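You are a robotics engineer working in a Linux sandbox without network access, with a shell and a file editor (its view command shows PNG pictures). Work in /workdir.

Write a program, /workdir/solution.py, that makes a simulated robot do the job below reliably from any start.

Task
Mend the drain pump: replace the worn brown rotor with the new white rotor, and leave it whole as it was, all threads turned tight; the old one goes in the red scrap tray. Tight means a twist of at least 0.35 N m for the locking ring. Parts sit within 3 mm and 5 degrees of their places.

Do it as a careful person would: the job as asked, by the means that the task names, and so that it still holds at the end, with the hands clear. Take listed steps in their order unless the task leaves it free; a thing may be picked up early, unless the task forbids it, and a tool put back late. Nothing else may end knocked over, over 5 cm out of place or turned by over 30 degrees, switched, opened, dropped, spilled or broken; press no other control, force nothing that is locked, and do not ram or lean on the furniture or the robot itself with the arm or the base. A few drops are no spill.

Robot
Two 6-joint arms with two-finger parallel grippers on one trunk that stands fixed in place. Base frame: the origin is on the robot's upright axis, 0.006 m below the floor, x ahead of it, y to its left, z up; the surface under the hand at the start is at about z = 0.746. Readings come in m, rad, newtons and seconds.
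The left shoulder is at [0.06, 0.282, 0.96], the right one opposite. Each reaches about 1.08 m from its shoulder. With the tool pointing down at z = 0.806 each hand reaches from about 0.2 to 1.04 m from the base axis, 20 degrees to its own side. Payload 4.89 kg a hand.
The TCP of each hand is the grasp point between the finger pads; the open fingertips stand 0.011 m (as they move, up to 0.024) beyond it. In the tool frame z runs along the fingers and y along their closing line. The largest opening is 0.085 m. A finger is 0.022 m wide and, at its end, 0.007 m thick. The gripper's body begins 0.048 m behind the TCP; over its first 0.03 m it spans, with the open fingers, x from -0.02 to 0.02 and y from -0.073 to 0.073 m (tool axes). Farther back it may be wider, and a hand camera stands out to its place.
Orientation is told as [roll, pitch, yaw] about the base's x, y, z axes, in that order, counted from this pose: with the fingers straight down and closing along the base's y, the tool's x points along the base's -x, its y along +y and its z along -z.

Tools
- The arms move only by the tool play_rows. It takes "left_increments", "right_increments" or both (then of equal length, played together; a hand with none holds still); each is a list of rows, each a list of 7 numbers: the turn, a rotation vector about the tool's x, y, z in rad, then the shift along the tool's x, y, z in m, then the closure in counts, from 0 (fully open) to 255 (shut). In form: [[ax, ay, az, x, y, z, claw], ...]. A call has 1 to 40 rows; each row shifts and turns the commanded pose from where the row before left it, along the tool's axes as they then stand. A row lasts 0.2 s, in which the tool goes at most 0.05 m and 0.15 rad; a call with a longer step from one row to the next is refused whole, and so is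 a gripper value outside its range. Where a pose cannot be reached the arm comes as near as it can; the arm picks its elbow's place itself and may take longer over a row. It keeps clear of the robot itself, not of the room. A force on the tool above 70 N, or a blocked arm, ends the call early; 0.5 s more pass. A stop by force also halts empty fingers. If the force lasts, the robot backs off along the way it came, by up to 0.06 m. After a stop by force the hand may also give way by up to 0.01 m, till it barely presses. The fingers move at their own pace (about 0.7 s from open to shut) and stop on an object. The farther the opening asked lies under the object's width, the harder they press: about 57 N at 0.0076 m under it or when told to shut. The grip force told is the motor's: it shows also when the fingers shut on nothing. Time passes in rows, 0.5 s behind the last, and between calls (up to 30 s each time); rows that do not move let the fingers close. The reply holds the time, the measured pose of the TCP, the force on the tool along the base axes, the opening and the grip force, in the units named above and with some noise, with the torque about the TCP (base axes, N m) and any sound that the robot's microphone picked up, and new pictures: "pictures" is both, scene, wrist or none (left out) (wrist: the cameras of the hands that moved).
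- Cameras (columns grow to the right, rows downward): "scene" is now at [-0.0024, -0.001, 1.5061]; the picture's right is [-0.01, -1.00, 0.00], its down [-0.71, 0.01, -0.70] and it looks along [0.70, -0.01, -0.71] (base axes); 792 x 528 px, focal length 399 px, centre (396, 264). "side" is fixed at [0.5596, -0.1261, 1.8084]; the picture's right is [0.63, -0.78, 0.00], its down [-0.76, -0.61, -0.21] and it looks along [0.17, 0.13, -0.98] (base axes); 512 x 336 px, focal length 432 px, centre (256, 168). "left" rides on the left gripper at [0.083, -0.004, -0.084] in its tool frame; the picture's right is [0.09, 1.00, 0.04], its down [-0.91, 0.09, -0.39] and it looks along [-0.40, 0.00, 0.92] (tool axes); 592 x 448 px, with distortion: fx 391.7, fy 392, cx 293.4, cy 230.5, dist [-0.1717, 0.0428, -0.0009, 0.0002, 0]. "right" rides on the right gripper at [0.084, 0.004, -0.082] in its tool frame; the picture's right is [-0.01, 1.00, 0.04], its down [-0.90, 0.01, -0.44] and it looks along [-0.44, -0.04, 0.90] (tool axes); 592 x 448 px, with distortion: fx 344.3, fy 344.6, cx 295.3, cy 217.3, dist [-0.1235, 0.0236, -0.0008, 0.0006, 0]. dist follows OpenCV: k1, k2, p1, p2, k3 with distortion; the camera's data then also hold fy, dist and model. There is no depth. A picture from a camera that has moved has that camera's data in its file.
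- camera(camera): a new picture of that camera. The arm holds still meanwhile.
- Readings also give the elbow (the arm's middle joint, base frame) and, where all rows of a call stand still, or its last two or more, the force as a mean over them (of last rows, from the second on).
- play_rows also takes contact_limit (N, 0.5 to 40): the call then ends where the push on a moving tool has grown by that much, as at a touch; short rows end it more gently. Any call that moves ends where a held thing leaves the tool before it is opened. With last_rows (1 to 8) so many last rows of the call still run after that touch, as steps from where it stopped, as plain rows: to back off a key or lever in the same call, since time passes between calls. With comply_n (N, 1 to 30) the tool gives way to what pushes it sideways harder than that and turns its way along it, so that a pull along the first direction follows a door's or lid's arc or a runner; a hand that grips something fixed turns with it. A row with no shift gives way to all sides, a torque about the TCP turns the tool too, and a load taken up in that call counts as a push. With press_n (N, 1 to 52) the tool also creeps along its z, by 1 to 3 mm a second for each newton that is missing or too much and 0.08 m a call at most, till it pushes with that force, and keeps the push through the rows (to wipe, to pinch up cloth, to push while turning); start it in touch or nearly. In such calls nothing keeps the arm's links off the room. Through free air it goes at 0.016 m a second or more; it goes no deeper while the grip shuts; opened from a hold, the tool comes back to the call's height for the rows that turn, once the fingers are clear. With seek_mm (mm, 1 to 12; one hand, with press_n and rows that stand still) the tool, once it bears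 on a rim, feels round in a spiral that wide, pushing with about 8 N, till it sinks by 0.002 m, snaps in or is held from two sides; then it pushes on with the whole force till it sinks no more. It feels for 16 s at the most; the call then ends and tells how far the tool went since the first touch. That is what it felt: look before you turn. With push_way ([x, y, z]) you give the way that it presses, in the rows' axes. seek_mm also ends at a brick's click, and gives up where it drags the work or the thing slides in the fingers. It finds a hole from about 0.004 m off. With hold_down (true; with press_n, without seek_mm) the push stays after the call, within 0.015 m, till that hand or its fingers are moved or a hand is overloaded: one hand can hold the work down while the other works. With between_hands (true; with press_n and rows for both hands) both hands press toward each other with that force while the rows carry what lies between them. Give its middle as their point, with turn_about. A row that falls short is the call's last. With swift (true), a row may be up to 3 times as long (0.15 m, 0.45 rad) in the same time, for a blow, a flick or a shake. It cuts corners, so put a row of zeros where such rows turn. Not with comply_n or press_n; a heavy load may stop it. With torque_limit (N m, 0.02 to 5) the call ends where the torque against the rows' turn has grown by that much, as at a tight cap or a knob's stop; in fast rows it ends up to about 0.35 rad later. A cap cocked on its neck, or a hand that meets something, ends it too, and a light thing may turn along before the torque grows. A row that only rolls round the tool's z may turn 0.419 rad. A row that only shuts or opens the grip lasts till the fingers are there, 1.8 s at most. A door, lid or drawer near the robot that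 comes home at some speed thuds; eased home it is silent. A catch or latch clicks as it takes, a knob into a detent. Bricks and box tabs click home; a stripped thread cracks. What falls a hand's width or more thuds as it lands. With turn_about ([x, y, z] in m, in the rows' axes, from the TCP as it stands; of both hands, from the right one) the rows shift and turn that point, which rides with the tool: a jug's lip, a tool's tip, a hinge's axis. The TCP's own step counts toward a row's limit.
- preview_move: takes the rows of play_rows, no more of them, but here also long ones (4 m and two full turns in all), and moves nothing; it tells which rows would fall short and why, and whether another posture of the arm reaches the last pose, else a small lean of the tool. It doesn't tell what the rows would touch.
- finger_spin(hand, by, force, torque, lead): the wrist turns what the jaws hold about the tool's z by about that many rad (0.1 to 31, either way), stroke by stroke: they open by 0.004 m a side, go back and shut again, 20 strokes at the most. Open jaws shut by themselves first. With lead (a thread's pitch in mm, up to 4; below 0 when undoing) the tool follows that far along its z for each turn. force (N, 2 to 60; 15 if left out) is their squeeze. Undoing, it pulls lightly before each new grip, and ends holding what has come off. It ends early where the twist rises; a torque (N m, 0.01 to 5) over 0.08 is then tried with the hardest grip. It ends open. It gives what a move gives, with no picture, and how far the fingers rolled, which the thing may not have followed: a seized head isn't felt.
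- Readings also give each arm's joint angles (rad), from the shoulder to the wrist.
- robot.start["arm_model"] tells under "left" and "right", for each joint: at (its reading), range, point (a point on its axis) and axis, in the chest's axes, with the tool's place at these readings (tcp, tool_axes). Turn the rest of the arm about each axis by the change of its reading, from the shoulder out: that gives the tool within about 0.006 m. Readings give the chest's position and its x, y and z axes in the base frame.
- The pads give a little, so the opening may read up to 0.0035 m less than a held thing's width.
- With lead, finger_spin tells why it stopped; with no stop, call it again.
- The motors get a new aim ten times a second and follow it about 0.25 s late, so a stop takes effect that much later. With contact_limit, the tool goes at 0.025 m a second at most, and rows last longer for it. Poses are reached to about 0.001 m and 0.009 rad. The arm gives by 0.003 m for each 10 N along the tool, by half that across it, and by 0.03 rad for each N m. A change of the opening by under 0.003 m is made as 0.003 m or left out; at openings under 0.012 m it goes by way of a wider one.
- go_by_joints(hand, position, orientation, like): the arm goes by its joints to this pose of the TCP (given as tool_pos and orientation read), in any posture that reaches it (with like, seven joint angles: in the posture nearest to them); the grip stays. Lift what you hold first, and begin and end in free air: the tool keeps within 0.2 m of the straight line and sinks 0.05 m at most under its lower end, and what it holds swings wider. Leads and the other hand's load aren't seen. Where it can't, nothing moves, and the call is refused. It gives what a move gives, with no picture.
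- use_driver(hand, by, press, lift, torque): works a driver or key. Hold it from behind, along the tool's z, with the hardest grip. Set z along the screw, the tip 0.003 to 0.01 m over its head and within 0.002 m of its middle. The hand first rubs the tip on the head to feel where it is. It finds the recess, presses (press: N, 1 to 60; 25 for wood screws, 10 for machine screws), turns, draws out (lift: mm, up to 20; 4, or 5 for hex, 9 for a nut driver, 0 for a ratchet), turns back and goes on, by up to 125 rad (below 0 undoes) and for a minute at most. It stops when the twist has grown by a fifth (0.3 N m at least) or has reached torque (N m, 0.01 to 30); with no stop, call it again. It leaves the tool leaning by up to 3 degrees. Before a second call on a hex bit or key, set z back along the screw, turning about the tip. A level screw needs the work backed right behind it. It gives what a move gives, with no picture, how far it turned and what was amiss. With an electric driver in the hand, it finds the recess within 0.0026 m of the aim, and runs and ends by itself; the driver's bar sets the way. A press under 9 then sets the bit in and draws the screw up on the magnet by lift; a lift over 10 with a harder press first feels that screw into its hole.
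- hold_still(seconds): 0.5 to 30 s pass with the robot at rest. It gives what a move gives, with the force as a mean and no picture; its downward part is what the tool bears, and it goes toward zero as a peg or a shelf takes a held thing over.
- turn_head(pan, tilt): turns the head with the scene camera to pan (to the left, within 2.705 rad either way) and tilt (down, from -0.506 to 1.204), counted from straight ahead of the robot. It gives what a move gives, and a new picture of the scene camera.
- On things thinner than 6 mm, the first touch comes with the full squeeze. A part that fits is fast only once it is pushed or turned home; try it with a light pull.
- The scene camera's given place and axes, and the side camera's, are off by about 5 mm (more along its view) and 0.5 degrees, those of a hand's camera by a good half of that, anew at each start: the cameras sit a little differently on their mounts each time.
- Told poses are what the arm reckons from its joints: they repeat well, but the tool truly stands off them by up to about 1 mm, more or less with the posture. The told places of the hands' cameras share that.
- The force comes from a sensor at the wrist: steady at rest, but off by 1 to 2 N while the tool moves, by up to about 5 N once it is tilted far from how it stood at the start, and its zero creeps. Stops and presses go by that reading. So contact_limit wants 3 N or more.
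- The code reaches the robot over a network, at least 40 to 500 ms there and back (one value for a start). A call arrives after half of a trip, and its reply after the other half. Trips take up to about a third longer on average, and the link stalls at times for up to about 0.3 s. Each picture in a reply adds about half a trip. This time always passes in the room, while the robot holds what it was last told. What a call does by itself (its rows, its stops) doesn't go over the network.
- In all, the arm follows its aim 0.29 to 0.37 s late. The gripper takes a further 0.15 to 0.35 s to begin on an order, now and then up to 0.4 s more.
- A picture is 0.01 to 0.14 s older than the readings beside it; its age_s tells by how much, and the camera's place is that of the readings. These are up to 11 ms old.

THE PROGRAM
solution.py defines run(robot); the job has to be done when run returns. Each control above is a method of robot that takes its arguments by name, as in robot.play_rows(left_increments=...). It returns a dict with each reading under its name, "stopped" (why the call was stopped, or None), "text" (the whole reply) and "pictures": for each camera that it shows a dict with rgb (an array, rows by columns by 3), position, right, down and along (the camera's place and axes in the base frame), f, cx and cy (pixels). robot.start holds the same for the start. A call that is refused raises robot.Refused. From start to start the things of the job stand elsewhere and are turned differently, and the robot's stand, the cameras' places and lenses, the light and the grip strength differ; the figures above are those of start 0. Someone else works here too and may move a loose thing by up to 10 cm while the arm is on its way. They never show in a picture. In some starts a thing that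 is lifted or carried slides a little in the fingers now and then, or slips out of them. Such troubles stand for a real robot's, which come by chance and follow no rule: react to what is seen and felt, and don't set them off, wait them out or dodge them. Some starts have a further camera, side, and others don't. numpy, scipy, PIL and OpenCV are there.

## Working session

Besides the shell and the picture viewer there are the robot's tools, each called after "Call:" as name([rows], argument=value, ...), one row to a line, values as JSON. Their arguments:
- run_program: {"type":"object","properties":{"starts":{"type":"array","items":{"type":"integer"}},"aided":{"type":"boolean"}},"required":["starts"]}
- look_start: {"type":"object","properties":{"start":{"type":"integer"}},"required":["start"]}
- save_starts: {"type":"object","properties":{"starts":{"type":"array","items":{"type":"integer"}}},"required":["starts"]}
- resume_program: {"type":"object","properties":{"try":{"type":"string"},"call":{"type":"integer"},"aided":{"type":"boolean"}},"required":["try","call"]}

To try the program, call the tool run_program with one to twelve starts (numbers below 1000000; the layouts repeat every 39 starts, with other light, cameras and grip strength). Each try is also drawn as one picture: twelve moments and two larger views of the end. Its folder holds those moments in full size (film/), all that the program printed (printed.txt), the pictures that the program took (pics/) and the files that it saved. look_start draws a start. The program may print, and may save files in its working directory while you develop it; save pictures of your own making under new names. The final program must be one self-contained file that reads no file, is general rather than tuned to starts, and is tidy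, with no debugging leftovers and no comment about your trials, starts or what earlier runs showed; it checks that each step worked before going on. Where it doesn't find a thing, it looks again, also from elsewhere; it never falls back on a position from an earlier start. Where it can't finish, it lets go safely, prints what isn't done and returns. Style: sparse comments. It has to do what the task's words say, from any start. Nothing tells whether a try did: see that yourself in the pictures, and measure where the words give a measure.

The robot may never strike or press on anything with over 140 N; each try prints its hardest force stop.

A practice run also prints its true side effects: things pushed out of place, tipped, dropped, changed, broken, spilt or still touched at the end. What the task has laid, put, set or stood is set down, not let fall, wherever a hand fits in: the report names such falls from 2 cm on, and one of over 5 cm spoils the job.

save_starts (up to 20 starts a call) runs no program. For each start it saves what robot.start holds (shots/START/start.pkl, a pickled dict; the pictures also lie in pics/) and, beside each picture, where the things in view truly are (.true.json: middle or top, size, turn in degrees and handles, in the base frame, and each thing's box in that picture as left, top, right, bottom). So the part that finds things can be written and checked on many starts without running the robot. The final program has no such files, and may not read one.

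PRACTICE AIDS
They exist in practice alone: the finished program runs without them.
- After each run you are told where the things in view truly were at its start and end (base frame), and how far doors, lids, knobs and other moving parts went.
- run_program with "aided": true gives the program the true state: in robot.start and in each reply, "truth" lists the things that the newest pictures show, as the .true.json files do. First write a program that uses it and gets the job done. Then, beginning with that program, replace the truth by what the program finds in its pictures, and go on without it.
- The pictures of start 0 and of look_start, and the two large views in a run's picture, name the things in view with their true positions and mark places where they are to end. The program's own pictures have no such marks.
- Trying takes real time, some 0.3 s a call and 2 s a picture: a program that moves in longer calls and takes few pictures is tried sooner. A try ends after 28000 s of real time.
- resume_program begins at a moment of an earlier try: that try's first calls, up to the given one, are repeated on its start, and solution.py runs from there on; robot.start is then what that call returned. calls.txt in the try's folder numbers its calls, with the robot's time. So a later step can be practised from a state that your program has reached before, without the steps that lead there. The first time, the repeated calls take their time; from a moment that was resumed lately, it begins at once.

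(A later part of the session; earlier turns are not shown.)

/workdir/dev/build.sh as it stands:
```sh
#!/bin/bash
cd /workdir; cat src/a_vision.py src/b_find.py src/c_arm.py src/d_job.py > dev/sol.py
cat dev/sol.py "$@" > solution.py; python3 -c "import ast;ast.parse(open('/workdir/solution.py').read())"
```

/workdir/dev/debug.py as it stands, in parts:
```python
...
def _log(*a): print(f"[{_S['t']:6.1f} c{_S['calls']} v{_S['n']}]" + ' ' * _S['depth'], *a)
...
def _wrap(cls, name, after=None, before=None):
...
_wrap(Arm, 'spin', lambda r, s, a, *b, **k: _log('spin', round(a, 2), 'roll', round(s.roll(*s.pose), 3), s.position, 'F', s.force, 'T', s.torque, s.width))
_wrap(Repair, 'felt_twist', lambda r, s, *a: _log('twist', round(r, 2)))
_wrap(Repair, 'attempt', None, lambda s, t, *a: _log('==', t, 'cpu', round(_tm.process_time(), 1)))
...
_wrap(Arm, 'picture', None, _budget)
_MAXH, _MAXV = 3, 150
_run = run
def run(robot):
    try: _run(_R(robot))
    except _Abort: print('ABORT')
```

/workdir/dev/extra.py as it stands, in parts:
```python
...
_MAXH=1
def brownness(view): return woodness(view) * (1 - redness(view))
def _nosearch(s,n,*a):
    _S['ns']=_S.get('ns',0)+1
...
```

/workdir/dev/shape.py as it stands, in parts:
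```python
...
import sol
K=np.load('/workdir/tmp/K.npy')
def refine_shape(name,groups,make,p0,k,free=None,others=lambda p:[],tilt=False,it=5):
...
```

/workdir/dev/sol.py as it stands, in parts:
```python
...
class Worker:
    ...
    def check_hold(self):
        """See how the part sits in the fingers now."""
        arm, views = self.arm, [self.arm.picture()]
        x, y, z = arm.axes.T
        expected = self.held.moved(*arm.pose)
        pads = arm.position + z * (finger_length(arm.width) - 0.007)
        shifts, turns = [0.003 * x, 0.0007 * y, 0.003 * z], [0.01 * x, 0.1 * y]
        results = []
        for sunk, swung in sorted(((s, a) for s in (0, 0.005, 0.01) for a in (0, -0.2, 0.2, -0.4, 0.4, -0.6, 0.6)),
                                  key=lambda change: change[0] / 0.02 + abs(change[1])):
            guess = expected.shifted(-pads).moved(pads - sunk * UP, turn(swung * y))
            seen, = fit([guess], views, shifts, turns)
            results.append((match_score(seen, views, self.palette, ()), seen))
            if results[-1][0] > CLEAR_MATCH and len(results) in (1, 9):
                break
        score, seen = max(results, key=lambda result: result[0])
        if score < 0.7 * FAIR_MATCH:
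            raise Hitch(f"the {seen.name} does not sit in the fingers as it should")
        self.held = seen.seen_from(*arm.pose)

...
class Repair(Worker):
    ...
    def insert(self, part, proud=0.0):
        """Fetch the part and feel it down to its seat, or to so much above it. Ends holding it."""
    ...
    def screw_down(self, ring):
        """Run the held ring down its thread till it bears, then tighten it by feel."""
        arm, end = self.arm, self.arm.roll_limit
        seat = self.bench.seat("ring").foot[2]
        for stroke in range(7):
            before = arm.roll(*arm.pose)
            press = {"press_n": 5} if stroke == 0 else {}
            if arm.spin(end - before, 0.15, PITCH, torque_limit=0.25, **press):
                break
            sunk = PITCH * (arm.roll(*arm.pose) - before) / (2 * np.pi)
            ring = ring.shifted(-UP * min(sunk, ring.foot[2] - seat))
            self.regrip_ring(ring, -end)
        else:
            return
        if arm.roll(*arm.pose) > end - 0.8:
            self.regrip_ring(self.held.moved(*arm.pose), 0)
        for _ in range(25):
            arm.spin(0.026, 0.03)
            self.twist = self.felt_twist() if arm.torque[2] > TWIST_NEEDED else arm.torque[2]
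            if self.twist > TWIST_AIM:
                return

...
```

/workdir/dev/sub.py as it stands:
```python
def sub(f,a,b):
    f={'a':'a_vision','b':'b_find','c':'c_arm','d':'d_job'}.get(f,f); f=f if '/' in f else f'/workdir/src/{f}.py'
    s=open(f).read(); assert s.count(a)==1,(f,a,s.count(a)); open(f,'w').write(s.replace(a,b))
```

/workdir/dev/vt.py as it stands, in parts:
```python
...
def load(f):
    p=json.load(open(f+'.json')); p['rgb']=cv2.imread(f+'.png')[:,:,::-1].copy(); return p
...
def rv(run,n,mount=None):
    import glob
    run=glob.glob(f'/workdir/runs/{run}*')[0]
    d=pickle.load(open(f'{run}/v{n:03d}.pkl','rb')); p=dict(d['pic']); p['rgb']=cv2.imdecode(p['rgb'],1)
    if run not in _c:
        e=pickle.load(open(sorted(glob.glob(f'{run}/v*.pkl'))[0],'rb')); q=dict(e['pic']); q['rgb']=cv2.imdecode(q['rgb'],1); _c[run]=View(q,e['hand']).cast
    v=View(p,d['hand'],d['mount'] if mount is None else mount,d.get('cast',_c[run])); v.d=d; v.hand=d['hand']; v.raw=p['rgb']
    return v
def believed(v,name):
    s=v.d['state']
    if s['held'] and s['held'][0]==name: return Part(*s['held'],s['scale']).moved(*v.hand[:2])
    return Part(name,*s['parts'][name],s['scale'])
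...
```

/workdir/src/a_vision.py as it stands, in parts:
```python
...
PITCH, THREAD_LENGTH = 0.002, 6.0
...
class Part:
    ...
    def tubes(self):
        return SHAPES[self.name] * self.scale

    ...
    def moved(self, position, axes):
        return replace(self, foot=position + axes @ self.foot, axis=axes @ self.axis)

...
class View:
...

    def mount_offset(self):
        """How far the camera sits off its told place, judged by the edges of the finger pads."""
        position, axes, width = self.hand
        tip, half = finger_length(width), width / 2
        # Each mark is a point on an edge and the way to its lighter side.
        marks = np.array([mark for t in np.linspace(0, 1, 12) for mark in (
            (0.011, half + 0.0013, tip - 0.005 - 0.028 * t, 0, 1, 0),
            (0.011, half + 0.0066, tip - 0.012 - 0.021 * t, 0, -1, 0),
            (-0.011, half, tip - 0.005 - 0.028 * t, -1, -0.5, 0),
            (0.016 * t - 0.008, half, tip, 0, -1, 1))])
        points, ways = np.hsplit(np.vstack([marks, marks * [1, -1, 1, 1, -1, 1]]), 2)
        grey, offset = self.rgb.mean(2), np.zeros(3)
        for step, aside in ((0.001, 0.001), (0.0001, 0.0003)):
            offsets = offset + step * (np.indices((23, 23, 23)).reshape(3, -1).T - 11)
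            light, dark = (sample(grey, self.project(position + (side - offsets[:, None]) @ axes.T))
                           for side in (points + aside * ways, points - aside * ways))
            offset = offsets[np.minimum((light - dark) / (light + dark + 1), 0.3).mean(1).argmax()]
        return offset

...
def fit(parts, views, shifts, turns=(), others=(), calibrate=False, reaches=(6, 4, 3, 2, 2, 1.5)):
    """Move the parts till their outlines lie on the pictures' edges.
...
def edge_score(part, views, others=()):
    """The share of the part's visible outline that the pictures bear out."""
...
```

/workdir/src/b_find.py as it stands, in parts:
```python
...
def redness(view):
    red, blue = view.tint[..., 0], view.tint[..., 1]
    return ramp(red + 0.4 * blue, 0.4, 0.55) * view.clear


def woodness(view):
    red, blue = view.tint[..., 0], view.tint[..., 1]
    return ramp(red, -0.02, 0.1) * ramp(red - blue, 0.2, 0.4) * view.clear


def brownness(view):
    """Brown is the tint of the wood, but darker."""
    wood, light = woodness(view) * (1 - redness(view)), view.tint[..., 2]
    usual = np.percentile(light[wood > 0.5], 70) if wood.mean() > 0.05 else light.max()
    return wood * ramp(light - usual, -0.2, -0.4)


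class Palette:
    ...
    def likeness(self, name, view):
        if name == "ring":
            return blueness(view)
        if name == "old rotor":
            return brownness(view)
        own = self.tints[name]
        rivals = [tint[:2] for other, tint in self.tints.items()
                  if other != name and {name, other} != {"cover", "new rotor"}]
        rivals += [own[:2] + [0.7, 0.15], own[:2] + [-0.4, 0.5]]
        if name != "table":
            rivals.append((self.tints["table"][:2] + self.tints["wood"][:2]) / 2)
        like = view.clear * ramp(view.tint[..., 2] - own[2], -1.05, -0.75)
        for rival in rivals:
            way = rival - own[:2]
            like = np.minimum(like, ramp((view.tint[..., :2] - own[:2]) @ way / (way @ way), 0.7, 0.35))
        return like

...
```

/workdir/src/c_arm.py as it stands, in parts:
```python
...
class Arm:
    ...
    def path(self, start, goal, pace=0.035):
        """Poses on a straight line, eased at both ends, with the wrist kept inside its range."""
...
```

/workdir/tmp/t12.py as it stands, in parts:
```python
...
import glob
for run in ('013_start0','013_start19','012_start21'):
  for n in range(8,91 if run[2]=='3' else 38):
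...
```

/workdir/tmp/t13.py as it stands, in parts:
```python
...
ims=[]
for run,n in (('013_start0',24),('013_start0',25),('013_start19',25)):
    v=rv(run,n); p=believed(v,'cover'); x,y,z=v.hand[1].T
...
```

View /workdir/tmp/b1.png

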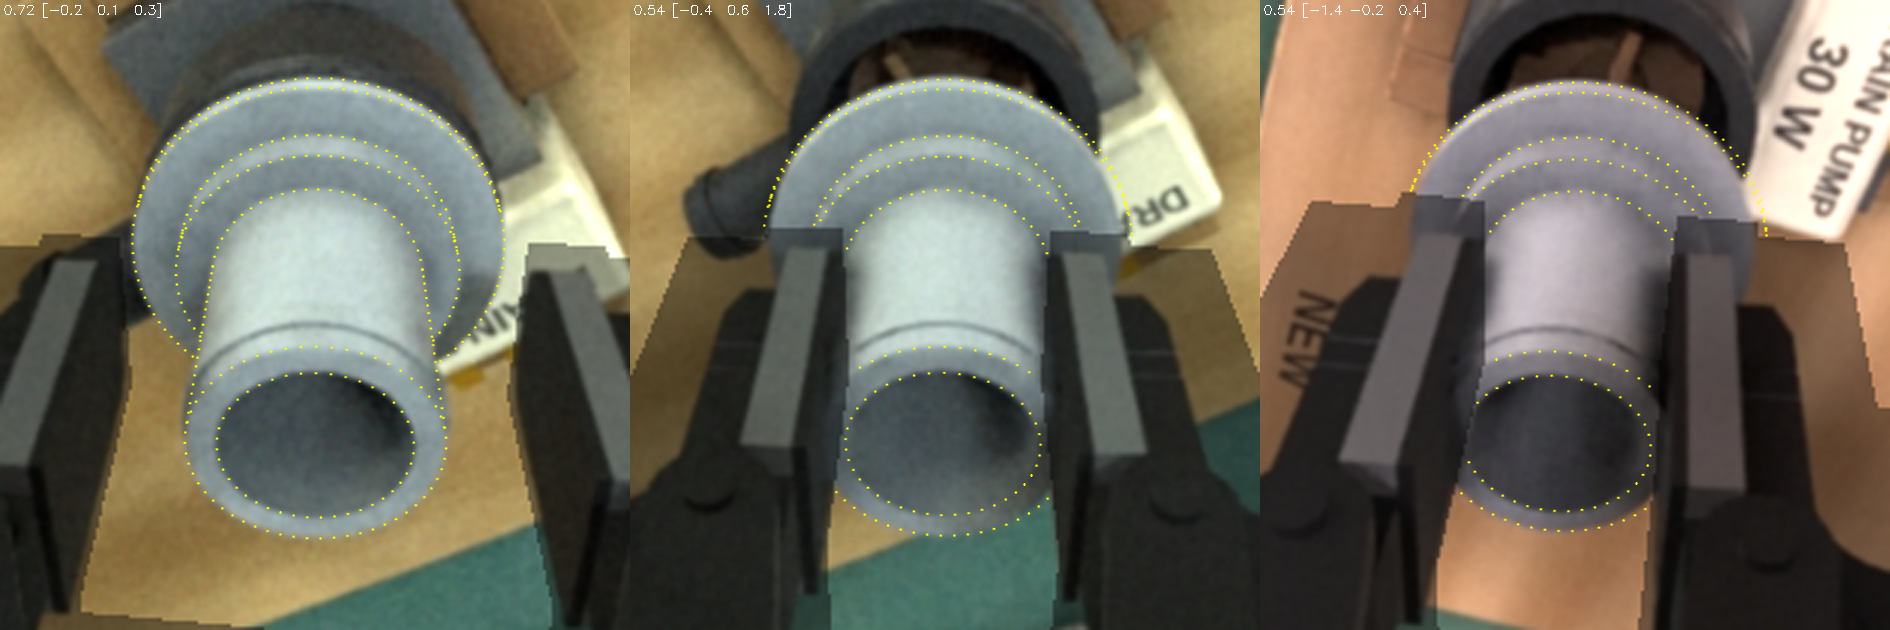

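```bash
cd /workdir && cat > tmp/t14.py <<'E'
import sys; sys.path.insert(0,'dev')
from vt import *
K=np.load('tmp/K.npy')
for run,n,k in (('013_start0',25,0),('013_start0',72,0),('013_start19',25,19),('012_start21',33,21),('013_start0',80,0),('012_start21',19,21),('013_start19',16,19)):
    v=rv(run,n); name=v.d['state']['held'][0]; p=believed(v,name); x,y,z=v.hand[1].T; P,R,w=v.hand
    p=replace(p,scale=K[k]/1000); e0,a0=v.eye,v.axes; res=[]
    for sy in np.arange(0.86,1.021,0.01):
      for sx in (0.98,1,1.02,1.04):
        S=R@np.diag([sx,sy,1])@R.T; v.eye=P+np.linalg.inv(S)@(e0-P); v.axes=S@a0
        q,=fit([p],[v],[0.003*x,0.0007*y,0.003*z],[0.01*x,0.1*y],reaches=(4,2,1.5)); res.append((round(edge_score(q,[v]),3),round(sy,2),sx,((q.middle-p.middle)@R*1000).round(1).tolist()))
    res.sort(reverse=True); print(run,name,'ratio',round(w/(2*p.tubes[-1,1]),3),[tuple(map(str,r)) for r in res[:3]],[r for r in res if r[2]==1][0])
E
python3 tmp/t14.py | sed "s/np.float64//g; s/'//g"
```

```text
013_start0 cover ratio 0.955 [(0.775, 0.97, 1.04, [-1.6, 0.3, 3.1]), (0.768, 0.96, 1.02, [-0.7, 0.3, 2.0]), (0.766, 0.96, 1.04, [-1.3, 0.3, 2.7])] ((0.764), (0.95), 1, [0.3, 0.3, 0.9])
013_start0 cover ratio 0.955 [(0.869, 0.96, 1.02, [-0.8, -0.3, 0.7]), (0.868, 0.95, 1, [0.2, -0.3, -0.4]), (0.866, 0.94, 0.98, [1.3, -0.3, -1.5])] ((0.868), (0.95), 1, [0.2, -0.3, -0.4])
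013_start19 cover ratio 0.908 [(0.823, 0.93, 1, [-0.3, -0.5, -0.9]), (0.818, 0.93, 0.98, [0.5, -0.4, -1.8]), (0.813, 0.94, 1.02, [-1.3, -0.5, 0.2])] ((0.823), (0.93), 1, [-0.3, -0.5, -0.9])
012_start21 cover ratio 0.977 [(0.826, 1.01, 1.04, [-1.8, 0.3, 2.3]), (0.817, 1.0, 1.02, [-0.9, 0.2, 1.3]), (0.812, 1.0, 1.04, [-1.6, 0.3, 2.1])] ((0.797), (0.99), 1, [-0.0, 0.2, 0.2])
013_start0 ring ratio 1.001 [(0.73, 1.01, 1, [-0.1, 0.1, 0.7]), (0.726, 1.0, 0.98, [1.0, 0.1, -0.4]), (0.722, 1.02, 1.02, [-1.1, 0.2, 1.8])] ((0.73), (1.01), 1, [-0.1, 0.1, 0.7])
012_start21 ring ratio 0.995 [(0.818, 0.99, 0.98, [-0.1, -0.5, -0.4]), (0.808, 1.0, 0.98, [-0.4, -0.5, -0.0]), (0.807, 1.01, 0.98, [-0.7, -0.5, 0.3])] ((0.802), (1.01), 1, [-1.3, -0.4, 1.0])
013_start19 ring ratio 0.992 [(0.874, 1.0, 0.98, [0.4, -0.4, -1.0]), (0.869, 1.01, 1, [-0.6, -0.5, 0.1]), (0.866, 0.99, 0.98, [0.8, -0.4, -1.4])] ((0.869), (1.01), 1, [-0.6, -0.5, 0.1])
```

```bash
cd /workdir && python3 - <<'E'
import sys; sys.path.insert(0,'dev')
from sub import sub
sub('a','''    def mount_offset(self):''','''    def squash(self, ratio):
        """See things as narrowed by this ratio along the fingers' closing line."""
        position, axes, _ = self.hand
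        narrowing = axes @ np.diag([1, ratio, 1]) @ axes.T
        self.eye = position + np.linalg.solve(narrowing, self.eye - position)
        self.axes = narrowing @ self.axes

    def mount_offset(self):''')
sub('d','''        expected = self.held.moved(*arm.pose)
''','''        expected = self.held.moved(*arm.pose)
        if expected.name == "cover":
            views[0].squash(np.clip(0.01 + arm.width / 2 / expected.tubes[-1, 1], 0.9, 1))
''')
sub('d','0.15, PITCH, torque_limit','0.1, PITCH, torque_limit')
sub('b','''            return brownness(view)
''','''            return woodness(view) * (1 - redness(view))
''')
sub('dev/debug.py',"_MAXH, _MAXV = 3, 150","_MAXH, _MAXV = 4, 130")
sub('dev/debug.py',"_wrap(Repair, 'felt_twist'","_wrap(Arm, 'rest', lambda r, s, n=3: n == 1 and s.held_width and _log('  T', s.torque))\n_wrap(Repair, 'felt_twist'")
sub('dev/debug.py',"""    except _Abort: print('ABORT')
""","""    except _Abort: print('ABORT')
    finally: print(' ' * 2600)
""")
E
dev/build.sh dev/debug.py; cat > dev/brief.sh <<'E'
#!/bin/bash
for d in "$@"; do echo "##### $d"; grep "While\|Done\|Not done\|ABORT\|NONE\|twist\|arm \|   !\|Error\|seek" $d/printed.txt | grep -v "changed by as much" | cut -c1-${W:-210}; done
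E
chmod +x dev/brief.sh
```

```text
(no output)
```

Call:
run_program(starts=[1,13,18,19,32,36], aided=true)

```text
start 1: the program ran to its end; ended at 898 s after 362 calls; force stops 0; side effects: pump cover is still touched; picture: runs/014_start1/film.png
truly, at the start (base frame, m): white rotor middle [0.908, -0.215, 0.771], turned 59.0 degrees; pump cover middle [0.849, -0.019, 0.846], turned -49.0 degrees; locking ring middle [0.849, -0.019, 0.83], turned -49.0 degrees; red scrap tray top [0.762, 0.123, 0.758], turned 130.0 degrees; long silver link middle [0.69, 0.329, 0.755], turned -127.0 degrees; red scrap tray middle [0.762, 0.123, 0.766], turned 130.0 degrees
truly, at the end (base frame, m): white rotor middle [0.856, -0.014, 0.826], turned 78.0 degrees; pump cover middle [0.85, -0.018, 0.876], turned -13.0 degrees; locking ring middle [0.732, -0.125, 0.75], turned 156.0 degrees; worn brown rotor middle [0.76, 0.119, 0.787], turned -35.0 degrees; red scrap tray top [0.764, 0.123, 0.758], turned 130.0 degrees; pump motor middle [0.872, -0.013, 0.801], turned -50.0 degrees; pump work board middle [0.881, 0.007, 0.758], turned -49.0 degrees; red scrap tray middle [0.764, 0.123, 0.766], turned 130.0 degrees; drain pump leaflet middle [1.13, 0.132, 0.875], turned -57.0 degrees; brown carton back bottom flap middle [0.63, -0.114, 0.603], turned to 0.0 degrees (shut 90.0, open 0.0); long silver link middle [0.69, 0.329, 0.755], turned -127.0 degrees
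truly, parts that move: brown carton back bottom flap turns from 90 (shut) to 0 (open) degrees: 0 at the start, 0 to 0 on the way, 0 at the end; brown carton right bottom flap turns from 90 (shut) to 0 (open) degrees: -0 at the start, -0 to -0 on the way, -0 at the end; brown carton right wall turns from 90 (shut) to 0 (open) degrees: 2 at the start, 2 to 2 on the way, 2 at the end; brown carton back wall turns from 90 (shut) to 0 (open) degrees: 178 at the start, 178 to 178 on the way, 178 at the end

start 13: the program ran to its end; ended at 536 s after 275 calls; force stops 0; side effects: none; picture: runs/014_start13/film.png
truly, at the start (base frame, m): white rotor middle [0.986, -0.158, 0.775], turned -96.0 degrees; pump cover middle [0.843, -0.046, 0.839], turned -41.0 degrees; locking ring middle [0.843, -0.046, 0.823], turned -41.0 degrees; worn brown rotor middle [0.843, -0.046, 0.805], turned -41.0 degrees; red scrap tray top [0.731, 0.067, 0.749], turned 134.0 degrees; long silver link middle [0.559, 0.272, 0.744], turned -113.0 degrees; red scrap tray middle [0.731, 0.067, 0.758], turned 134.0 degrees
truly, at the end (base frame, m): white rotor middle [0.843, -0.046, 0.805], turned -96.0 degrees; pump cover middle [0.842, -0.046, 0.839], turned -43.0 degrees; locking ring middle [0.843, -0.046, 0.823], turned -83.0 degrees; worn brown rotor middle [0.723, 0.055, 0.779], turned -46.0 degrees; red scrap tray top [0.731, 0.067, 0.749], turned 134.0 degrees; pump motor middle [0.863, -0.038, 0.784], turned -42.0 degrees; pump work board middle [0.87, -0.015, 0.749], turned -41.0 degrees; red scrap tray middle [0.731, 0.067, 0.758], turned 134.0 degrees; long silver link middle [0.559, 0.272, 0.744], turned -113.0 degrees

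start 18: the program ran to its end; ended at 708 s after 341 calls; force stops 0; side effects: none; picture: runs/014_start18/film.png
truly, at the start (base frame, m): white rotor middle [0.786, -0.283, 0.762], turned 132.0 degrees; pump cover middle [0.753, -0.082, 0.85], turned -50.0 degrees; locking ring middle [0.753, -0.082, 0.834], turned -50.0 degrees; red scrap tray top [0.669, 0.05, 0.762], turned 130.0 degrees; red scrap tray middle [0.669, 0.05, 0.771], turned 130.0 degrees; long silver link middle [0.564, 0.325, 0.759], turned -147.0 degrees; pump motor middle [0.774, -0.077, 0.796], turned -50.0 degrees; pump work board middle [0.783, -0.056, 0.762], turned -50.0 degrees
truly, at the end (base frame, m): white rotor middle [0.752, -0.082, 0.817], turned 153.0 degrees; pump cover middle [0.753, -0.081, 0.849], turned -50.0 degrees; locking ring middle [0.752, -0.081, 0.834], turned -50.0 degrees; worn brown rotor middle [0.668, 0.05, 0.791], turned -39.0 degrees; red scrap tray top [0.672, 0.052, 0.762], turned 129.0 degrees; pump motor middle [0.773, -0.077, 0.796], turned -52.0 degrees; pump work board middle [0.783, -0.056, 0.762], turned -51.0 degrees; red scrap tray middle [0.672, 0.052, 0.771], turned 129.0 degrees; long silver link middle [0.564, 0.325, 0.759], turned -147.0 degrees

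start 19: the program ran to its end; ended at 627 s after 268 calls; force stops 0; side effects: none; picture: runs/014_start19/film.png
truly, at the start (base frame, m): white rotor middle [0.827, -0.018, 0.768], turned 40.0 degrees; pump cover middle [0.8, 0.113, 0.84], turned -30.0 degrees; locking ring middle [0.8, 0.113, 0.825], turned -30.0 degrees; worn brown rotor middle [0.8, 0.113, 0.808], turned -30.0 degrees; red scrap tray top [0.688, 0.192, 0.756], turned 146.0 degrees; long silver link middle [0.496, 0.493, 0.752], turned -95.0 degrees; red scrap tray middle [0.688, 0.192, 0.764], turned 146.0 degrees; pump motor middle [0.818, 0.124, 0.788], turned -30.0 degrees
truly, at the end (base frame, m): white rotor middle [0.8, 0.113, 0.808], turned 47.0 degrees; pump cover middle [0.8, 0.113, 0.84], turned -17.0 degrees; locking ring middle [0.801, 0.113, 0.825], turned 104.0 degrees; worn brown rotor middle [0.683, 0.194, 0.783], turned -23.0 degrees; red scrap tray top [0.689, 0.192, 0.756], turned 146.0 degrees; pump motor middle [0.818, 0.124, 0.788], turned -31.0 degrees; pump work board middle [0.82, 0.146, 0.756], turned -30.0 degrees; red scrap tray middle [0.689, 0.192, 0.764], turned 146.0 degrees

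start 32: the program ran to its end; ended at 629 s after 299 calls; force stops 0; side effects: none; picture: runs/014_start32/film.png
truly, at the start (base frame, m): white rotor middle [0.84, -0.147, 0.757], turned 123.0 degrees; pump cover middle [0.783, 0.074, 0.848], turned -43.0 degrees; locking ring middle [0.783, 0.074, 0.832], turned 32.0 degrees; red scrap tray top [0.676, 0.183, 0.757], turned 136.0 degrees; long silver link middle [0.512, 0.411, 0.754], turned -133.0 degrees; red scrap tray middle [0.676, 0.183, 0.765], turned 136.0 degrees; pump motor middle [0.804, 0.081, 0.792], turned -43.0 degrees
truly, at the end (base frame, m): white rotor middle [0.783, 0.075, 0.814], turned 91.0 degrees; pump cover middle [0.782, 0.075, 0.848], turned -47.0 degrees; locking ring middle [0.783, 0.074, 0.832], turned 167.0 degrees; worn brown rotor middle [0.668, 0.175, 0.787], turned -55.0 degrees; red scrap tray top [0.676, 0.184, 0.757], turned 136.0 degrees; pump motor middle [0.804, 0.081, 0.792], turned -44.0 degrees; pump work board middle [0.811, 0.104, 0.757], turned -43.0 degrees; red scrap tray middle [0.676, 0.184, 0.765], turned 136.0 degrees

start 36: the program ran to its end; ended at 172 s after 68 calls; force stops 0; side effects: none; picture: runs/014_start36/film.png
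truly, at the start (base frame, m): white rotor middle [0.647, -0.655, 0.792], turned 39.0 degrees; pump cover middle [0.592, -0.462, 0.857], turned -87.0 degrees; locking ring middle [0.592, -0.462, 0.841], turned -33.0 degrees; red scrap tray top [0.613, -0.281, 0.766], turned 92.0 degrees; pump motor middle [0.612, -0.472, 0.801], turned -87.0 degrees; pump work board middle [0.633, -0.46, 0.766], turned -87.0 degrees; long silver link middle [0.639, -0.004, 0.762], turned 137.0 degrees
truly, at the end (base frame, m): white rotor middle [0.647, -0.655, 0.792], turned 39.0 degrees; pump cover middle [0.591, -0.462, 0.857], turned -87.0 degrees; locking ring middle [0.309, -0.44, 0.758], turned 5.0 degrees; red scrap tray top [0.613, -0.281, 0.766], turned 92.0 degrees; pump motor middle [0.611, -0.472, 0.801], turned -87.0 degrees; pump work board middle [0.633, -0.46, 0.766], turned -87.0 degrees; red scrap tray middle [0.613, -0.281, 0.776], turned 92.0 degrees
```

```bash
cd /workdir; dev/brief.sh runs/014*
```

```text
##### runs/014_start1
[   4.1 c1 v0] arm right rough [ 0.8296 -0.0161  0.8367]
[ 339.6 c172 v53]    ! the right tool went since the first touch: [-0.0072, 0.0002, -0.0014] | stopped in row 5 (right hand): it sank and bears again, or is held from two sides
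[ 339.6 c172 v53] seek [ 0.8393 -0.0197  0.8703] F [-0.05 -0.29  6.34]
[ 348.1 c174 v53]    ! the right tool went since the first touch: [-0.0021, -0.0039, 0.0006] | stopped in row 5 (right hand): it sank and bears again, or is held from two sides
[ 348.1 c174 v53] seek [ 0.8379 -0.0237  0.8705] F [ 3.71 -0.41  6.19]
[ 366.9 c176 v53]    ! the right tool went since the first touch: [0.0025, 0.0024, -0.0006]
[ 366.9 c176 v53] seek [ 0.8413 -0.0208  0.8696] F [1.17 0.22 6.36]
[ 392.6 c184 v55]    ! the right tool went since the first touch: [-0.0027, -0.0058, -0.0026]
[ 392.6 c184 v55] seek [ 0.8431 -0.0256  0.869 ] F [-0.11  0.92  6.35]
[ 406.0 c192 v57] examine cover NONE best 0.31 of 27 first [0.16, 0.14]
[ 420.7 c198 v60] examine cover NONE best 0.11 of 26 first [0.04, 0.03]
[ 433.2 c202 v62] examine cover NONE best 0.21 of 24 first [0.15, 0.09]
[ 445.7 c206 v64] examine cover NONE best 0.1 of 25 first [0.03, 0.02]
[ 461.3 c212 v67] examine cover NONE best 0.28 of 26 first [0.17, 0.13]
[ 472.7 c216 v69] examine cover NONE best 0.33 of 26 first [0.14, 0.15]
[ 486.1 c220 v71] examine cover NONE best 0.2 of 17 first [0.08, 0.13]
[ 503.5 c226 v74] examine cover NONE best 0.26 of 24 first [0.2, 0.08]
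[ 513.5 c230 v76] examine cover NONE best 0.29 of 25 first [0.09, 0.09]
[ 524.6 c234 v78] examine cover NONE best 0.09 of 25 first [0.07, 0.07]
[ 542.7 c240 v81] examine cover NONE best 0.06 of 24 first [0.03, 0.03]
[ 554.7 c244 v83] examine cover NONE best 0.09 of 24 first [0.07, 0.03]
[ 566.8 c248 v85] examine cover NONE best 0.1 of 25 first [0.03, 0.04]
[ 584.9 c254 v88] examine cover NONE best 0.07 of 25 first [0.04, 0.03]
[ 597.2 c258 v90] examine cover NONE best 0.1 of 25 first [0.04, 0.03]
[ 606.1 c262 v92] examine cover NONE best 0.12 of 26 first [0.03, 0.06]
[ 627.9 c268 v95] examine cover NONE best 0.13 of 25 first [0.02, 0.02]
[ 640.1 c272 v97] examine cover NONE best 0.05 of 25 first [0.01, 0.02]
[ 652.5 c276 v99] examine cover NONE best 0.07 of 25 first [0.06, 0.03]
[ 668.0 c282 v102] examine cover NONE best 0.2 of 25 first [0.17, 0.1]
[ 684.9 c288 v105] examine cover NONE best 0.09 of 26 first [0.04, 0.07]
[ 697.8 c292 v107] examine cover NONE best 0.11 of 25 first [0.06, 0.05]
[ 710.5 c296 v109] examine cover NONE best 0.1 of 24 first [0.08, 0.06]
[ 728.6 c302 v112] examine cover NONE best 0.09 of 24 first [0.09, 0.05]
[ 740.0 c306 v114] examine cover NONE best 0.09 of 25 first [0.05, 0.04]
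[ 753.5 c310 v116] examine cover NONE best 0.09 of 26 first [0.02, 0.02]
[ 858.3 c355 v130]    ! the right tool went since the first touch: [0.0033, 0.0011, -0.0051] | stopped in row 5 (right hand): it sank and bears again, or is held from two sides
[ 858.3 c355 v130] seek [ 0.8539 -0.0164  0.8932] F [1.16 0.7  6.45]
[ 876.9 c357 v130]    ! the right tool went since the first touch: [-0.0013, 0.0004, 0.0005]
[ 876.9 c357 v130] seek [ 0.8525 -0.0155  0.8936] F [1.62 0.61 6.92]
[ 895.5 c359 v130]    ! the right tool went since the first touch: [-0.0012, 0.0005, 0.0003]
[ 895.5 c359 v130] seek [ 0.8509 -0.0145  0.8942] F [2.79 0.06 6.93]
ABORT
##### runs/014_start13
[   4.2 c1 v0] arm right rough [ 0.8231 -0.0445  0.8368]
[ 349.6 c174 v55]    ! the right tool went since the first touch: [-0.0023, -0.0015, -0.0021] | stopped in row 5 (right hand): it sank and bears again, or is held from two sides
[ 349.6 c174 v55] seek [ 0.8408 -0.0469  0.8617] F [-0.22 -0.2   6.52]
[ 474.0 c226 v67]    ! stopped in row 16 (right hand): the torque grew by the amount asked
[ 487.1 c236 v67] twist 0.32
[ 491.9 c241 v67] twist 0.47
[ 496.8 c246 v67] twist 0.42
[ 501.6 c251 v67] twist 0.54
[ 506.4 c256 v67] twist 0.58
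[ 511.1 c261 v67] twist 0.68
Done: the new rotor is in, the ring is tight (0.69 N m), the worn rotor is in the tray.
##### runs/014_start18
[   5.0 c1 v0] arm right rough [ 0.7441 -0.0772  0.838 ]
[ 361.4 c172 v53]    ! the right tool went since the first touch: [0.0013, 0.0052, -0.0026]
[ 361.4 c172 v53] seek [ 0.7535 -0.0749  0.872 ] F [ 0.12 -0.8   6.72]
[ 401.5 c194 v59]    ! the right tool went since the first touch: [0.0019, 0.0022, -0.0058] | stopped in row 5 (right hand): it sank and bears again, or is held from two sides
[ 401.5 c194 v59] seek [ 0.7532 -0.0784  0.8788] F [-0.17  0.46  6.38]
[ 412.4 c196 v59]    ! the right tool went since the first touch: [-0.0028, 0.0052, -0.0059] | stopped in row 5 (right hand): it sank and bears again, or is held from two sides
[ 412.4 c196 v59] seek [ 0.7506 -0.0731  0.8729] F [0.71 0.46 6.26]
[ 454.6 c218 v65]    ! the right tool went since the first touch: [-0.0011, -0.003, -0.0058] | stopped in row 5 (right hand): it sank and bears again, or is held from two sides
[ 454.6 c218 v65] seek [ 0.7508 -0.0844  0.8782] F [-0.11  1.23  6.46]
[ 465.9 c220 v65]    ! the right tool went since the first touch: [0.0008, 0.0059, -0.006] | stopped in row 5 (right hand): it sank and bears again, or is held from two sides
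[ 465.9 c220 v65] seek [ 0.7516 -0.0783  0.8723] F [0.06 1.09 6.28]
[ 522.0 c252 v75] examine ring NONE best 0.31 of 26 first [0.31, 0.3]
[ 573.9 c272 v82]    ! the right tool went since the first touch: [0.0004, -0.0001, -0.0001]
[ 573.9 c272 v82] seek [ 0.7503 -0.0824  0.8541] F [-0.32  0.2   6.38]
[ 653.2 c298 v86]    ! stopped in row 13 (right hand): the torque grew by the amount asked
[ 664.1 c307 v86] twist 0.38
[ 668.7 c312 v86] twist 0.32
[ 673.5 c317 v86] twist 0.45
[ 678.1 c322 v86] twist 0.53
[ 683.0 c327 v86] twist 0.6
Done: the new rotor is in, the ring is tight (0.60 N m), the worn rotor is in the tray.
##### runs/014_start19
[   5.3 c1 v0] arm left rough [0.7774 0.0988 0.8382]
[ 386.9 c172 v53]    ! the left tool went since the first touch: [-0.0023, 0.0004, -0.0005]
[ 386.9 c172 v53] seek [0.7987 0.1134 0.8643] F [0.3  0.85 6.24]
[ 405.8 c174 v53]    ! the left tool went since the first touch: [0.0014, -0.0016, -0.0001]
[ 405.8 c174 v53] seek [0.8    0.1118 0.8644] F [0.19 0.21 6.3 ]
[ 476.0 c202 v61]    ! the left tool went since the first touch: [0.0004, -0.0003, 0.0]
[ 476.0 c202 v61] seek [0.7998 0.113  0.8432] F [-0.19 -0.17  6.21]
[ 574.7 c232 v65]    ! stopped in row 31 (left hand): the torque grew by the amount asked
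[ 582.5 c239 v65] twist 0.27
[ 588.1 c244 v65] twist 0.35
[ 593.6 c249 v65] twist 0.38
[ 599.2 c254 v65] twist 0.73
Done: the new rotor is in, the ring is tight (0.73 N m), the worn rotor is in the tray.
##### runs/014_start32
[   5.0 c1 v0] arm left rough [0.7779 0.0748 0.8382]
[ 423.1 c196 v62]    ! the left tool went since the first touch: [-0.0024, -0.0012, -0.0024]
[ 423.1 c196 v62] seek [0.7805 0.072  0.8695] F [0.21 0.27 6.52]
[ 569.4 c253 v74]    ! stopped in row 31 (left hand): the torque grew by the amount asked
[ 575.5 c259 v74] twist 0.32
[ 581.6 c265 v74] twist 0.34
[ 586.7 c270 v74] twist 0.48
[ 591.9 c275 v74] twist 0.45
[ 597.2 c280 v74] twist 0.6
[ 602.4 c285 v74] twist 0.64
Done: the new rotor is in, the ring is tight (0.64 N m), the worn rotor is in the tray.
##### runs/014_start36
[   6.6 c1 v0] arm right rough [ 0.5726 -0.4656  0.8393]
While trying to take off the locking ring: the ring cannot be put in place as it is held.
While trying to take off the locking ring: there is no clear way for the hand.
While trying to take off the locking ring: there is no clear way for the hand.
While trying to take off the locking ring: there is no clear way for the hand.
While trying to take off the locking ring: there is no clear way for the hand.
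ABORT
```

```bash
cd /workdir && for s in 1 18; do echo "#### $s"; awk '/== put the worn/{p=1} p' runs/014_start$s/printed.txt | grep -v "confirm\|changed by as" | head -$((s==1?32:62)) | cut -c1-200; done
```

```text
#### 1
[ 201.1 c98 v28] == put the worn rotor in the scrap tray cpu 5.9
[ 204.0 c100 v29] tray [0.7619 0.1226 0.7687] [0.114 0.134 0.028] [0.762, 0.123, 0.766]
[ 211.6 c104 v31] examine old rotor mid [ 0.8489 -0.0185  0.8141] tilt 0.0  ERR [-0.1  0.5  1.1] truetilt 0 yaw -49.0 best 0.67 of 2 first [0.67, 0.67]
[ 220.1 c110 v33] took old rotor slant 0 tilt 0 roll 0.06 w 0.0136 0.0139 in hand [-0.1 -0.4 70.2] F [0.1  0.17 0.05]
[ 226.7 c113 v34] tray [0.7589 0.1196 0.7687] [0.114 0.134 0.028] [0.762, 0.123, 0.766]
[ 226.7 c114 v35] hold old rotor mid [0.7207 0.1206 0.942 ] tilt 0.5  ERR [0.7 0.6 0. ] truetilt 1 yaw -35.0 in hand [-1.  -0.3 71.4] [-0.3  0.3] best 0.73 of 1 first [0.73]
[ 229.5 c116 v36] hold old rotor mid [0.7591 0.1195 0.8315] tilt 0.2  ERR [ 0.1  1.5 -0.5] truetilt 0 yaw -35.0 in hand [-1.   0.  71.4] [-0.5  0.2] best 0.66 of 1 first [0.66]
[ 233.5 c118 v36] feel False -38.6 [0.7574 0.1187 0.8368] F [ 0.1  0.  -0.1]
[ 236.0 c119 v36] feel True -26.0 [0.7574 0.1189 0.8295] F [0.2 0.4 0.5]
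[ 236.0 c119 v36] let go old rotor [0.7585 0.1198 0.7581] F [0.2 0.4 0.5]
[ 241.0 c123 v37] tray [0.7619 0.1226 0.7687] [0.114 0.134 0.028] [0.762, 0.123, 0.766]
[ 249.5 c128 v39] examine old rotor mid [0.7579 0.1194 0.7872] tilt 0.0  ERR [-0.1  0.4  0.2] truetilt 0 yaw -35.0 best 0.59 of 2 first [0.59, 0.58]
[ 249.5 c128 v39] == put in the new rotor cpu 7.0
[ 258.4 c132 v41] examine new rotor mid [ 0.9075 -0.2143  0.7719] tilt 0.0  ERR [-0.5  0.7  0.9] truetilt 0 yaw 59.0 best 0.79 of 2 first [0.79, 0.78]
[ 267.1 c138 v43] took new rotor slant 0 tilt 0 roll 0.08 w 0.014 0.0139 in hand [ 0.2  0.8 70.9] F [ 0.6  -0.2   0.19]
[ 269.2 c140 v44] hold new rotor mid [ 0.908  -0.2143  0.8008] tilt 0.3  ERR [ 1.   0.7 -0.2] truetilt 1 yaw 59.0 in hand [-0.7  0.9 71.6] [-0.1 -0.5] best 0.79 of 1 first [0.79]
[ 274.1 c142 v45] hold new rotor mid [ 0.8486 -0.0182  0.874 ] tilt 0.6  ERR [-0.4 -0.2  1. ] truetilt 1 yaw 59.0 in hand [ 0.1  0.4 71. ] [-0.6 -0.5] best 0.54 of 1 first [0.54]
[ 277.6 c144 v45] feel False -25.9 [ 0.8482 -0.018   0.89  ] F [ 0.4  0.2 -0.2]
[ 283.3 c145 v45] feel True -37.0 [ 0.8485 -0.0179  0.8562] F [-0.1 -0.3  0.7]
[ 283.3 c145 v45] let go new rotor [ 0.8491 -0.0184  0.7852] F [-0.1 -0.3  0.7]
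[ 294.5 c152 v47] examine new rotor mid [ 0.849  -0.0181  0.8139] tilt 0.0  ERR [0.  0.9 0.9] truetilt 0 yaw 60.0 best 0.73 of 2 first [0.73, 0.73]
[ 294.5 c152 v47] == put back the cover cpu 7.9
[ 302.2 c156 v49] examine cover mid [ 0.6366 -0.0192  0.765 ] tilt 0.0  ERR [-0.4  0.8  1. ] truetilt 0 yaw -49.0 best 0.81 of 2 first [0.81, 0.8]
[ 313.4 c164 v51] took cover slant 0 tilt 0 roll -0.11 w 0.0252 0.0258 in hand [ 0.2  0.3 44. ] F [ 0.47 -0.15  0.19]
[ 315.5 c166 v52] hold cover mid [ 0.6365 -0.0191  0.7955] tilt 0.1  ERR [-0.5  0.9  1.5] truetilt 0 yaw -49.0 in hand [ 0.1  0.4 43.8] [-0.1 -0.2] best 0.75 of 1 first [0.75]
[ 321.1 c168 v53] hold cover mid [ 0.85   -0.0179  0.8784] tilt 6.3  ERR [0.  1.1 0.4] truetilt 0 yaw -46.0 in hand [ 1.7  0.2 42.8] [-6.5 -0.1] best 0.59 of 21 first [0.42, 0.29]
[ 325.2 c170 v53] feel False -19.9 [ 0.8464 -0.02    0.8784] F [ 0.1  0.  -0.6]
[ 327.5 c171 v53] feel True -14.7 [ 0.8466 -0.02    0.8716] F [0.  0.6 0.4]
[ 339.6 c172 v53]    ! the right tool went since the first touch: [-0.0072, 0.0002, -0.0014] | stopped in row 5 (right hand): it sank and bears again, or is held from two sides
[ 339.6 c172 v53] seek [ 0.8393 -0.0197  0.8703] F [-0.05 -0.29  6.34]
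[ 341.0 c173 v53] feel True -6.6 [ 0.8405 -0.0197  0.8699] F [3.  0.7 1.1]
[ 348.1 c174 v53]    ! the right tool went since the first touch: [-0.0021, -0.0039, 0.0006] | stopped in row 5 (right hand): it sank and bears again, or is held from two sides
#### 18
[ 203.6 c96 v28] == put the worn rotor in the scrap tray cpu 6.1
[ 206.3 c98 v29] tray [0.6683 0.0508 0.7727] [0.114 0.134 0.028] [0.669, 0.05, 0.771]
[ 214.1 c102 v31] examine old rotor mid [ 0.7517 -0.0812  0.8176] tilt 0.0  ERR [-0.3  0.8  0.6] truetilt 0 yaw -50.0 best 0.66 of 2 first [0.66, 0.66]
[ 222.6 c108 v33] took old rotor slant 0 tilt 0 roll 0.02 w 0.0137 0.0137 in hand [ 0.4 -0.3 69.8] F [0.11 0.31 0.71]
[ 228.8 c111 v34] tray [0.6653 0.0478 0.7727] [0.114 0.134 0.028] [0.669, 0.05, 0.771]
[ 228.8 c112 v35] hold old rotor mid [0.6255 0.0277 0.9355] tilt 0.9  ERR [ 0.5  0.7 -1.5] truetilt 1 yaw -38.0 in hand [-0.2 -0.5 71.5] [-0.5  0.2] best 0.74 of 1 first [0.74]
[ 231.7 c114 v36] hold old rotor mid [0.6651 0.0476 0.8356] tilt 0.2  ERR [ 0.1  0.6 -1.4] truetilt 1 yaw -38.0 in hand [ 0.2 -0.4 71.3] [-0.6  0.2] best 0.77 of 1 first [0.77]
[ 235.8 c116 v36] feel False -39.0 [0.665  0.0477 0.8408] F [ 0.6 -0.2  0.3]
[ 238.4 c117 v36] feel True -26.0 [0.6651 0.048  0.8334] F [0.7 0.9 1.2]
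[ 238.4 c117 v36] let go old rotor [0.6652 0.0482 0.7621] F [0.7 0.9 1.2]
[ 243.5 c121 v37] tray [0.6653 0.0478 0.7727] [0.114 0.134 0.028] [0.669, 0.05, 0.771]
[ 252.6 c126 v39] examine old rotor mid [0.6647 0.048  0.7912] tilt 0.0  ERR [-0.3 -0.   0.2] truetilt 0 yaw -38.0 best 0.7 of 2 first [0.7, 0.7]
[ 252.6 c126 v39] == put in the new rotor cpu 7.2
[ 262.3 c130 v41] examine new rotor mid [ 0.7851 -0.2827  0.7624] tilt 75.2  ERR [-0.9  0.3  0.4] truetilt 76 yaw 132.0 best 0.64 of 1 first [0.64]
[ 277.1 c136 v43] took new rotor slant 24 tilt 51 roll 2.42 w 0.0137 0.0137 in hand [23.7 -0.1 68.8] F [-0.56 -1.24  0.49]
[ 279.2 c138 v44] hold new rotor mid [ 0.7844 -0.2829  0.7921] tilt 75.4  ERR [-0.6  0.1  0.1] truetilt 76 yaw 132.0 in hand [23.  -0.  68.9] [-23.6   0. ] best 0.77 of 1 first [0.77]
[ 285.4 c140 v45] hold new rotor mid [ 0.7515 -0.0803  0.8745] tilt 0.7  ERR [-0.5  0.7  0.5] truetilt 1 yaw 138.0 in hand [23.5 -0.  68.9] [-24.1   0.1] best 0.57 of 1 first [0.57]
[ 290.1 c143 v45] feel False -25.6 [ 0.7578 -0.0761  0.8945] F [1.  0.9 0.5]
[ 295.9 c144 v45] feel True -36.3 [ 0.7578 -0.0759  0.8618] F [0.6 1.2 0.9]
[ 295.9 c144 v45] let go new rotor [ 0.7521 -0.0808  0.7894] F [0.6 1.2 0.9]
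[ 310.3 c151 v47] examine new rotor mid [ 0.7512 -0.0806  0.8176] tilt 0.0  ERR [-0.8  0.4  0.6] truetilt 0 yaw 138.0 best 0.77 of 2 first [0.77, 0.77]
[ 310.3 c151 v47] == put back the cover cpu 8.1
[ 318.3 c155 v49] examine cover mid [ 0.5285 -0.0579  0.7686] tilt 0.0  ERR [-0.5  0.1  0.6] truetilt 0 yaw -50.0 best 0.81 of 2 first [0.81, 0.81]
[ 329.6 c163 v51] took cover slant 0 tilt 0 roll -0.09 w 0.0245 0.0255 in hand [-0.1 -0.3 43.4] F [0.06 0.43 0.23]
[ 331.7 c165 v52] hold cover mid [ 0.5287 -0.0577  0.7977] tilt 0.3  ERR [-0.3  0.3 -0.3] truetilt 0 yaw -50.0 in hand [-0.3  0.1 43.9] [ 0.3 -0.4] best 0.76 of 1 first [0.76]
[ 337.6 c167 v53] hold cover mid [ 0.7518 -0.0811  0.8811] tilt 0.2  ERR [-0.2 -0.1  0.1] truetilt 0 yaw -50.0 in hand [-0.3 -0.1 44. ] [ 0.2 -0.5] best 0.81 of 1 first [0.81]
[ 341.8 c170 v53] feel False -19.8 [ 0.7519 -0.0807  0.8828] F [ 0.3  0.5 -0.1]
[ 344.1 c171 v53] feel True -14.7 [ 0.7515 -0.0805  0.8749] F [0.5 0.5 1.3]
[ 361.4 c172 v53]    ! the right tool went since the first touch: [0.0013, 0.0052, -0.0026]
[ 361.4 c172 v53] seek [ 0.7535 -0.0749  0.872 ] F [ 0.12 -0.8   6.72]
[ 362.8 c173 v53] feel True -3.9 [ 0.7536 -0.0751  0.872 ] F [-2.8  0.4  1.5]
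[ 362.8 c173 v53] let go cover [ 0.7535 -0.0755  0.828 ] F [-2.8  0.4  1.5]
[ 374.9 c180 v55] examine cover mid [ 0.7518 -0.0745  0.8504] tilt 0.0  ERR [-0.2  0.5  0.4] truetilt 0 yaw -49.0 best 0.81 of 2 first [0.81, 0.81]
[ 384.1 c186 v57] took cover slant 0 tilt 0 roll 0.03 w 0.0247 0.0255 in hand [ 0.2 -0.7 44.3] F [0.37 0.33 0.28]
[ 386.0 c188 v58] hold cover mid [ 0.7523 -0.0741  0.8778] tilt 0.1  ERR [ 0.3 -0.1 -0.2] truetilt 0 yaw -50.0 in hand [-0.  -0.4 44.9] [-0.1  0.2] best 0.82 of 1 first [0.82]
[ 387.4 c190 v59] hold cover mid [ 0.7516 -0.0815  0.8813] tilt 0.3  ERR [-0.4  0.5  0.3] truetilt 1 yaw -50.0 in hand [-0.1 -0.1 45. ] [-0.   0.2] best 0.82 of 1 first [0.82]
[ 390.8 c192 v59] feel True -19.8 [ 0.7512 -0.0812  0.8847] F [0.2 0.8 0.5]
[ 392.2 c193 v59] feel True -15.6 [ 0.7512 -0.081   0.8847] F [0.  0.5 0.5]
[ 401.5 c194 v59]    ! the right tool went since the first touch: [0.0019, 0.0022, -0.0058] | stopped in row 5 (right hand): it sank and bears again, or is held from two sides
[ 401.5 c194 v59] seek [ 0.7532 -0.0784  0.8788] F [-0.17  0.46  6.38]
[ 402.7 c195 v59] feel True -9.7 [ 0.7532 -0.0784  0.8788] F [0.1 0.4 0.9]
[ 412.4 c196 v59]    ! the right tool went since the first touch: [-0.0028, 0.0052, -0.0059] | stopped in row 5 (right hand): it sank and bears again, or is held from two sides
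[ 412.4 c196 v59] seek [ 0.7506 -0.0731  0.8729] F [0.71 0.46 6.26]
[ 413.7 c197 v59] feel True -3.8 [ 0.7506 -0.0731  0.8729] F [ 0.4  0.2 -0.2]
[ 413.7 c197 v59] let go cover [ 0.7507 -0.0726  0.8279] F [ 0.4  0.2 -0.2]
[ 425.4 c204 v61] examine cover mid [ 0.7514 -0.0739  0.85  ] tilt 0.0  ERR [-0.6  0.1  0. ] truetilt 0 yaw -50.0 best 0.82 of 2 first [0.82, 0.82]
[ 434.0 c210 v63] took cover slant 0 tilt 0 roll 0.03 w 0.0247 0.0255 in hand [-0.  -0.1 44.3] F [-0.01  0.64  0.24]
[ 435.9 c212 v64] hold cover mid [ 0.7516 -0.0738  0.8786] tilt 0.2  ERR [-0.4  0.2 -0.4] truetilt 0 yaw -50.0 in hand [-0.3 -0.2 44.5] [ 0.3 -0.3] best 0.78 of 1 first [0.78]
[ 437.4 c214 v65] hold cover mid [ 0.7513 -0.0808  0.8804] tilt 0.2  ERR [-0.7  0.2  0.4] truetilt 0 yaw -50.0 in hand [ 0.2  0.4 44.5] [ 0.2 -0.3] best 0.79 of 1 first [0.79]
[ 440.5 c216 v65] feel False -19.8 [ 0.7519 -0.0816  0.8842] F [0.3 0.6 1.6]
[ 441.8 c217 v65] feel True -15.5 [ 0.7519 -0.0815  0.8842] F [0.3 0.2 1.4]
[ 454.6 c218 v65]    ! the right tool went since the first touch: [-0.0011, -0.003, -0.0058] | stopped in row 5 (right hand): it sank and bears again, or is held from two sides
[ 454.6 c218 v65] seek [ 0.7508 -0.0844  0.8782] F [-0.11  1.23  6.46]
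[ 455.9 c219 v65] feel True -9.5 [ 0.7507 -0.0843  0.8782] F [0.4 0.5 0.6]
[ 465.9 c220 v65]    ! the right tool went since the first touch: [0.0008, 0.0059, -0.006] | stopped in row 5 (right hand): it sank and bears again, or is held from two sides
[ 465.9 c220 v65] seek [ 0.7516 -0.0783  0.8723] F [0.06 1.09 6.28]
[ 467.1 c221 v65] feel True -3.6 [ 0.7515 -0.0783  0.8724] F [0.4 0.8 0.2]
[ 467.1 c221 v65] let go cover [ 0.7507 -0.078   0.8279] F [0.4 0.8 0.2]
[ 478.6 c228 v67] examine cover mid [ 0.751  -0.0795  0.8498] tilt 0.0  ERR [ 0.   0.5 -0.2] truetilt 0 yaw -51.0 best 0.83 of 2 first [0.83, 0.82]
[ 478.6 c228 v67] == screw the locking ring tight cpu 10.8
[ 486.9 c232 v69] examine ring mid [ 0.6202 -0.1686  0.7548] tilt 0.0  ERR [-0.8  0.4  0.8] truetilt 0 yaw 162.0 best 0.83 of 2 first [0.83, 0.83]
[ 495.8 c238 v71] took ring slant 0 tilt 0 roll -0.06 w 0.0564 0.0569 in hand [-0.4  0.  22.3] F [0.43 0.52 0.03]
```

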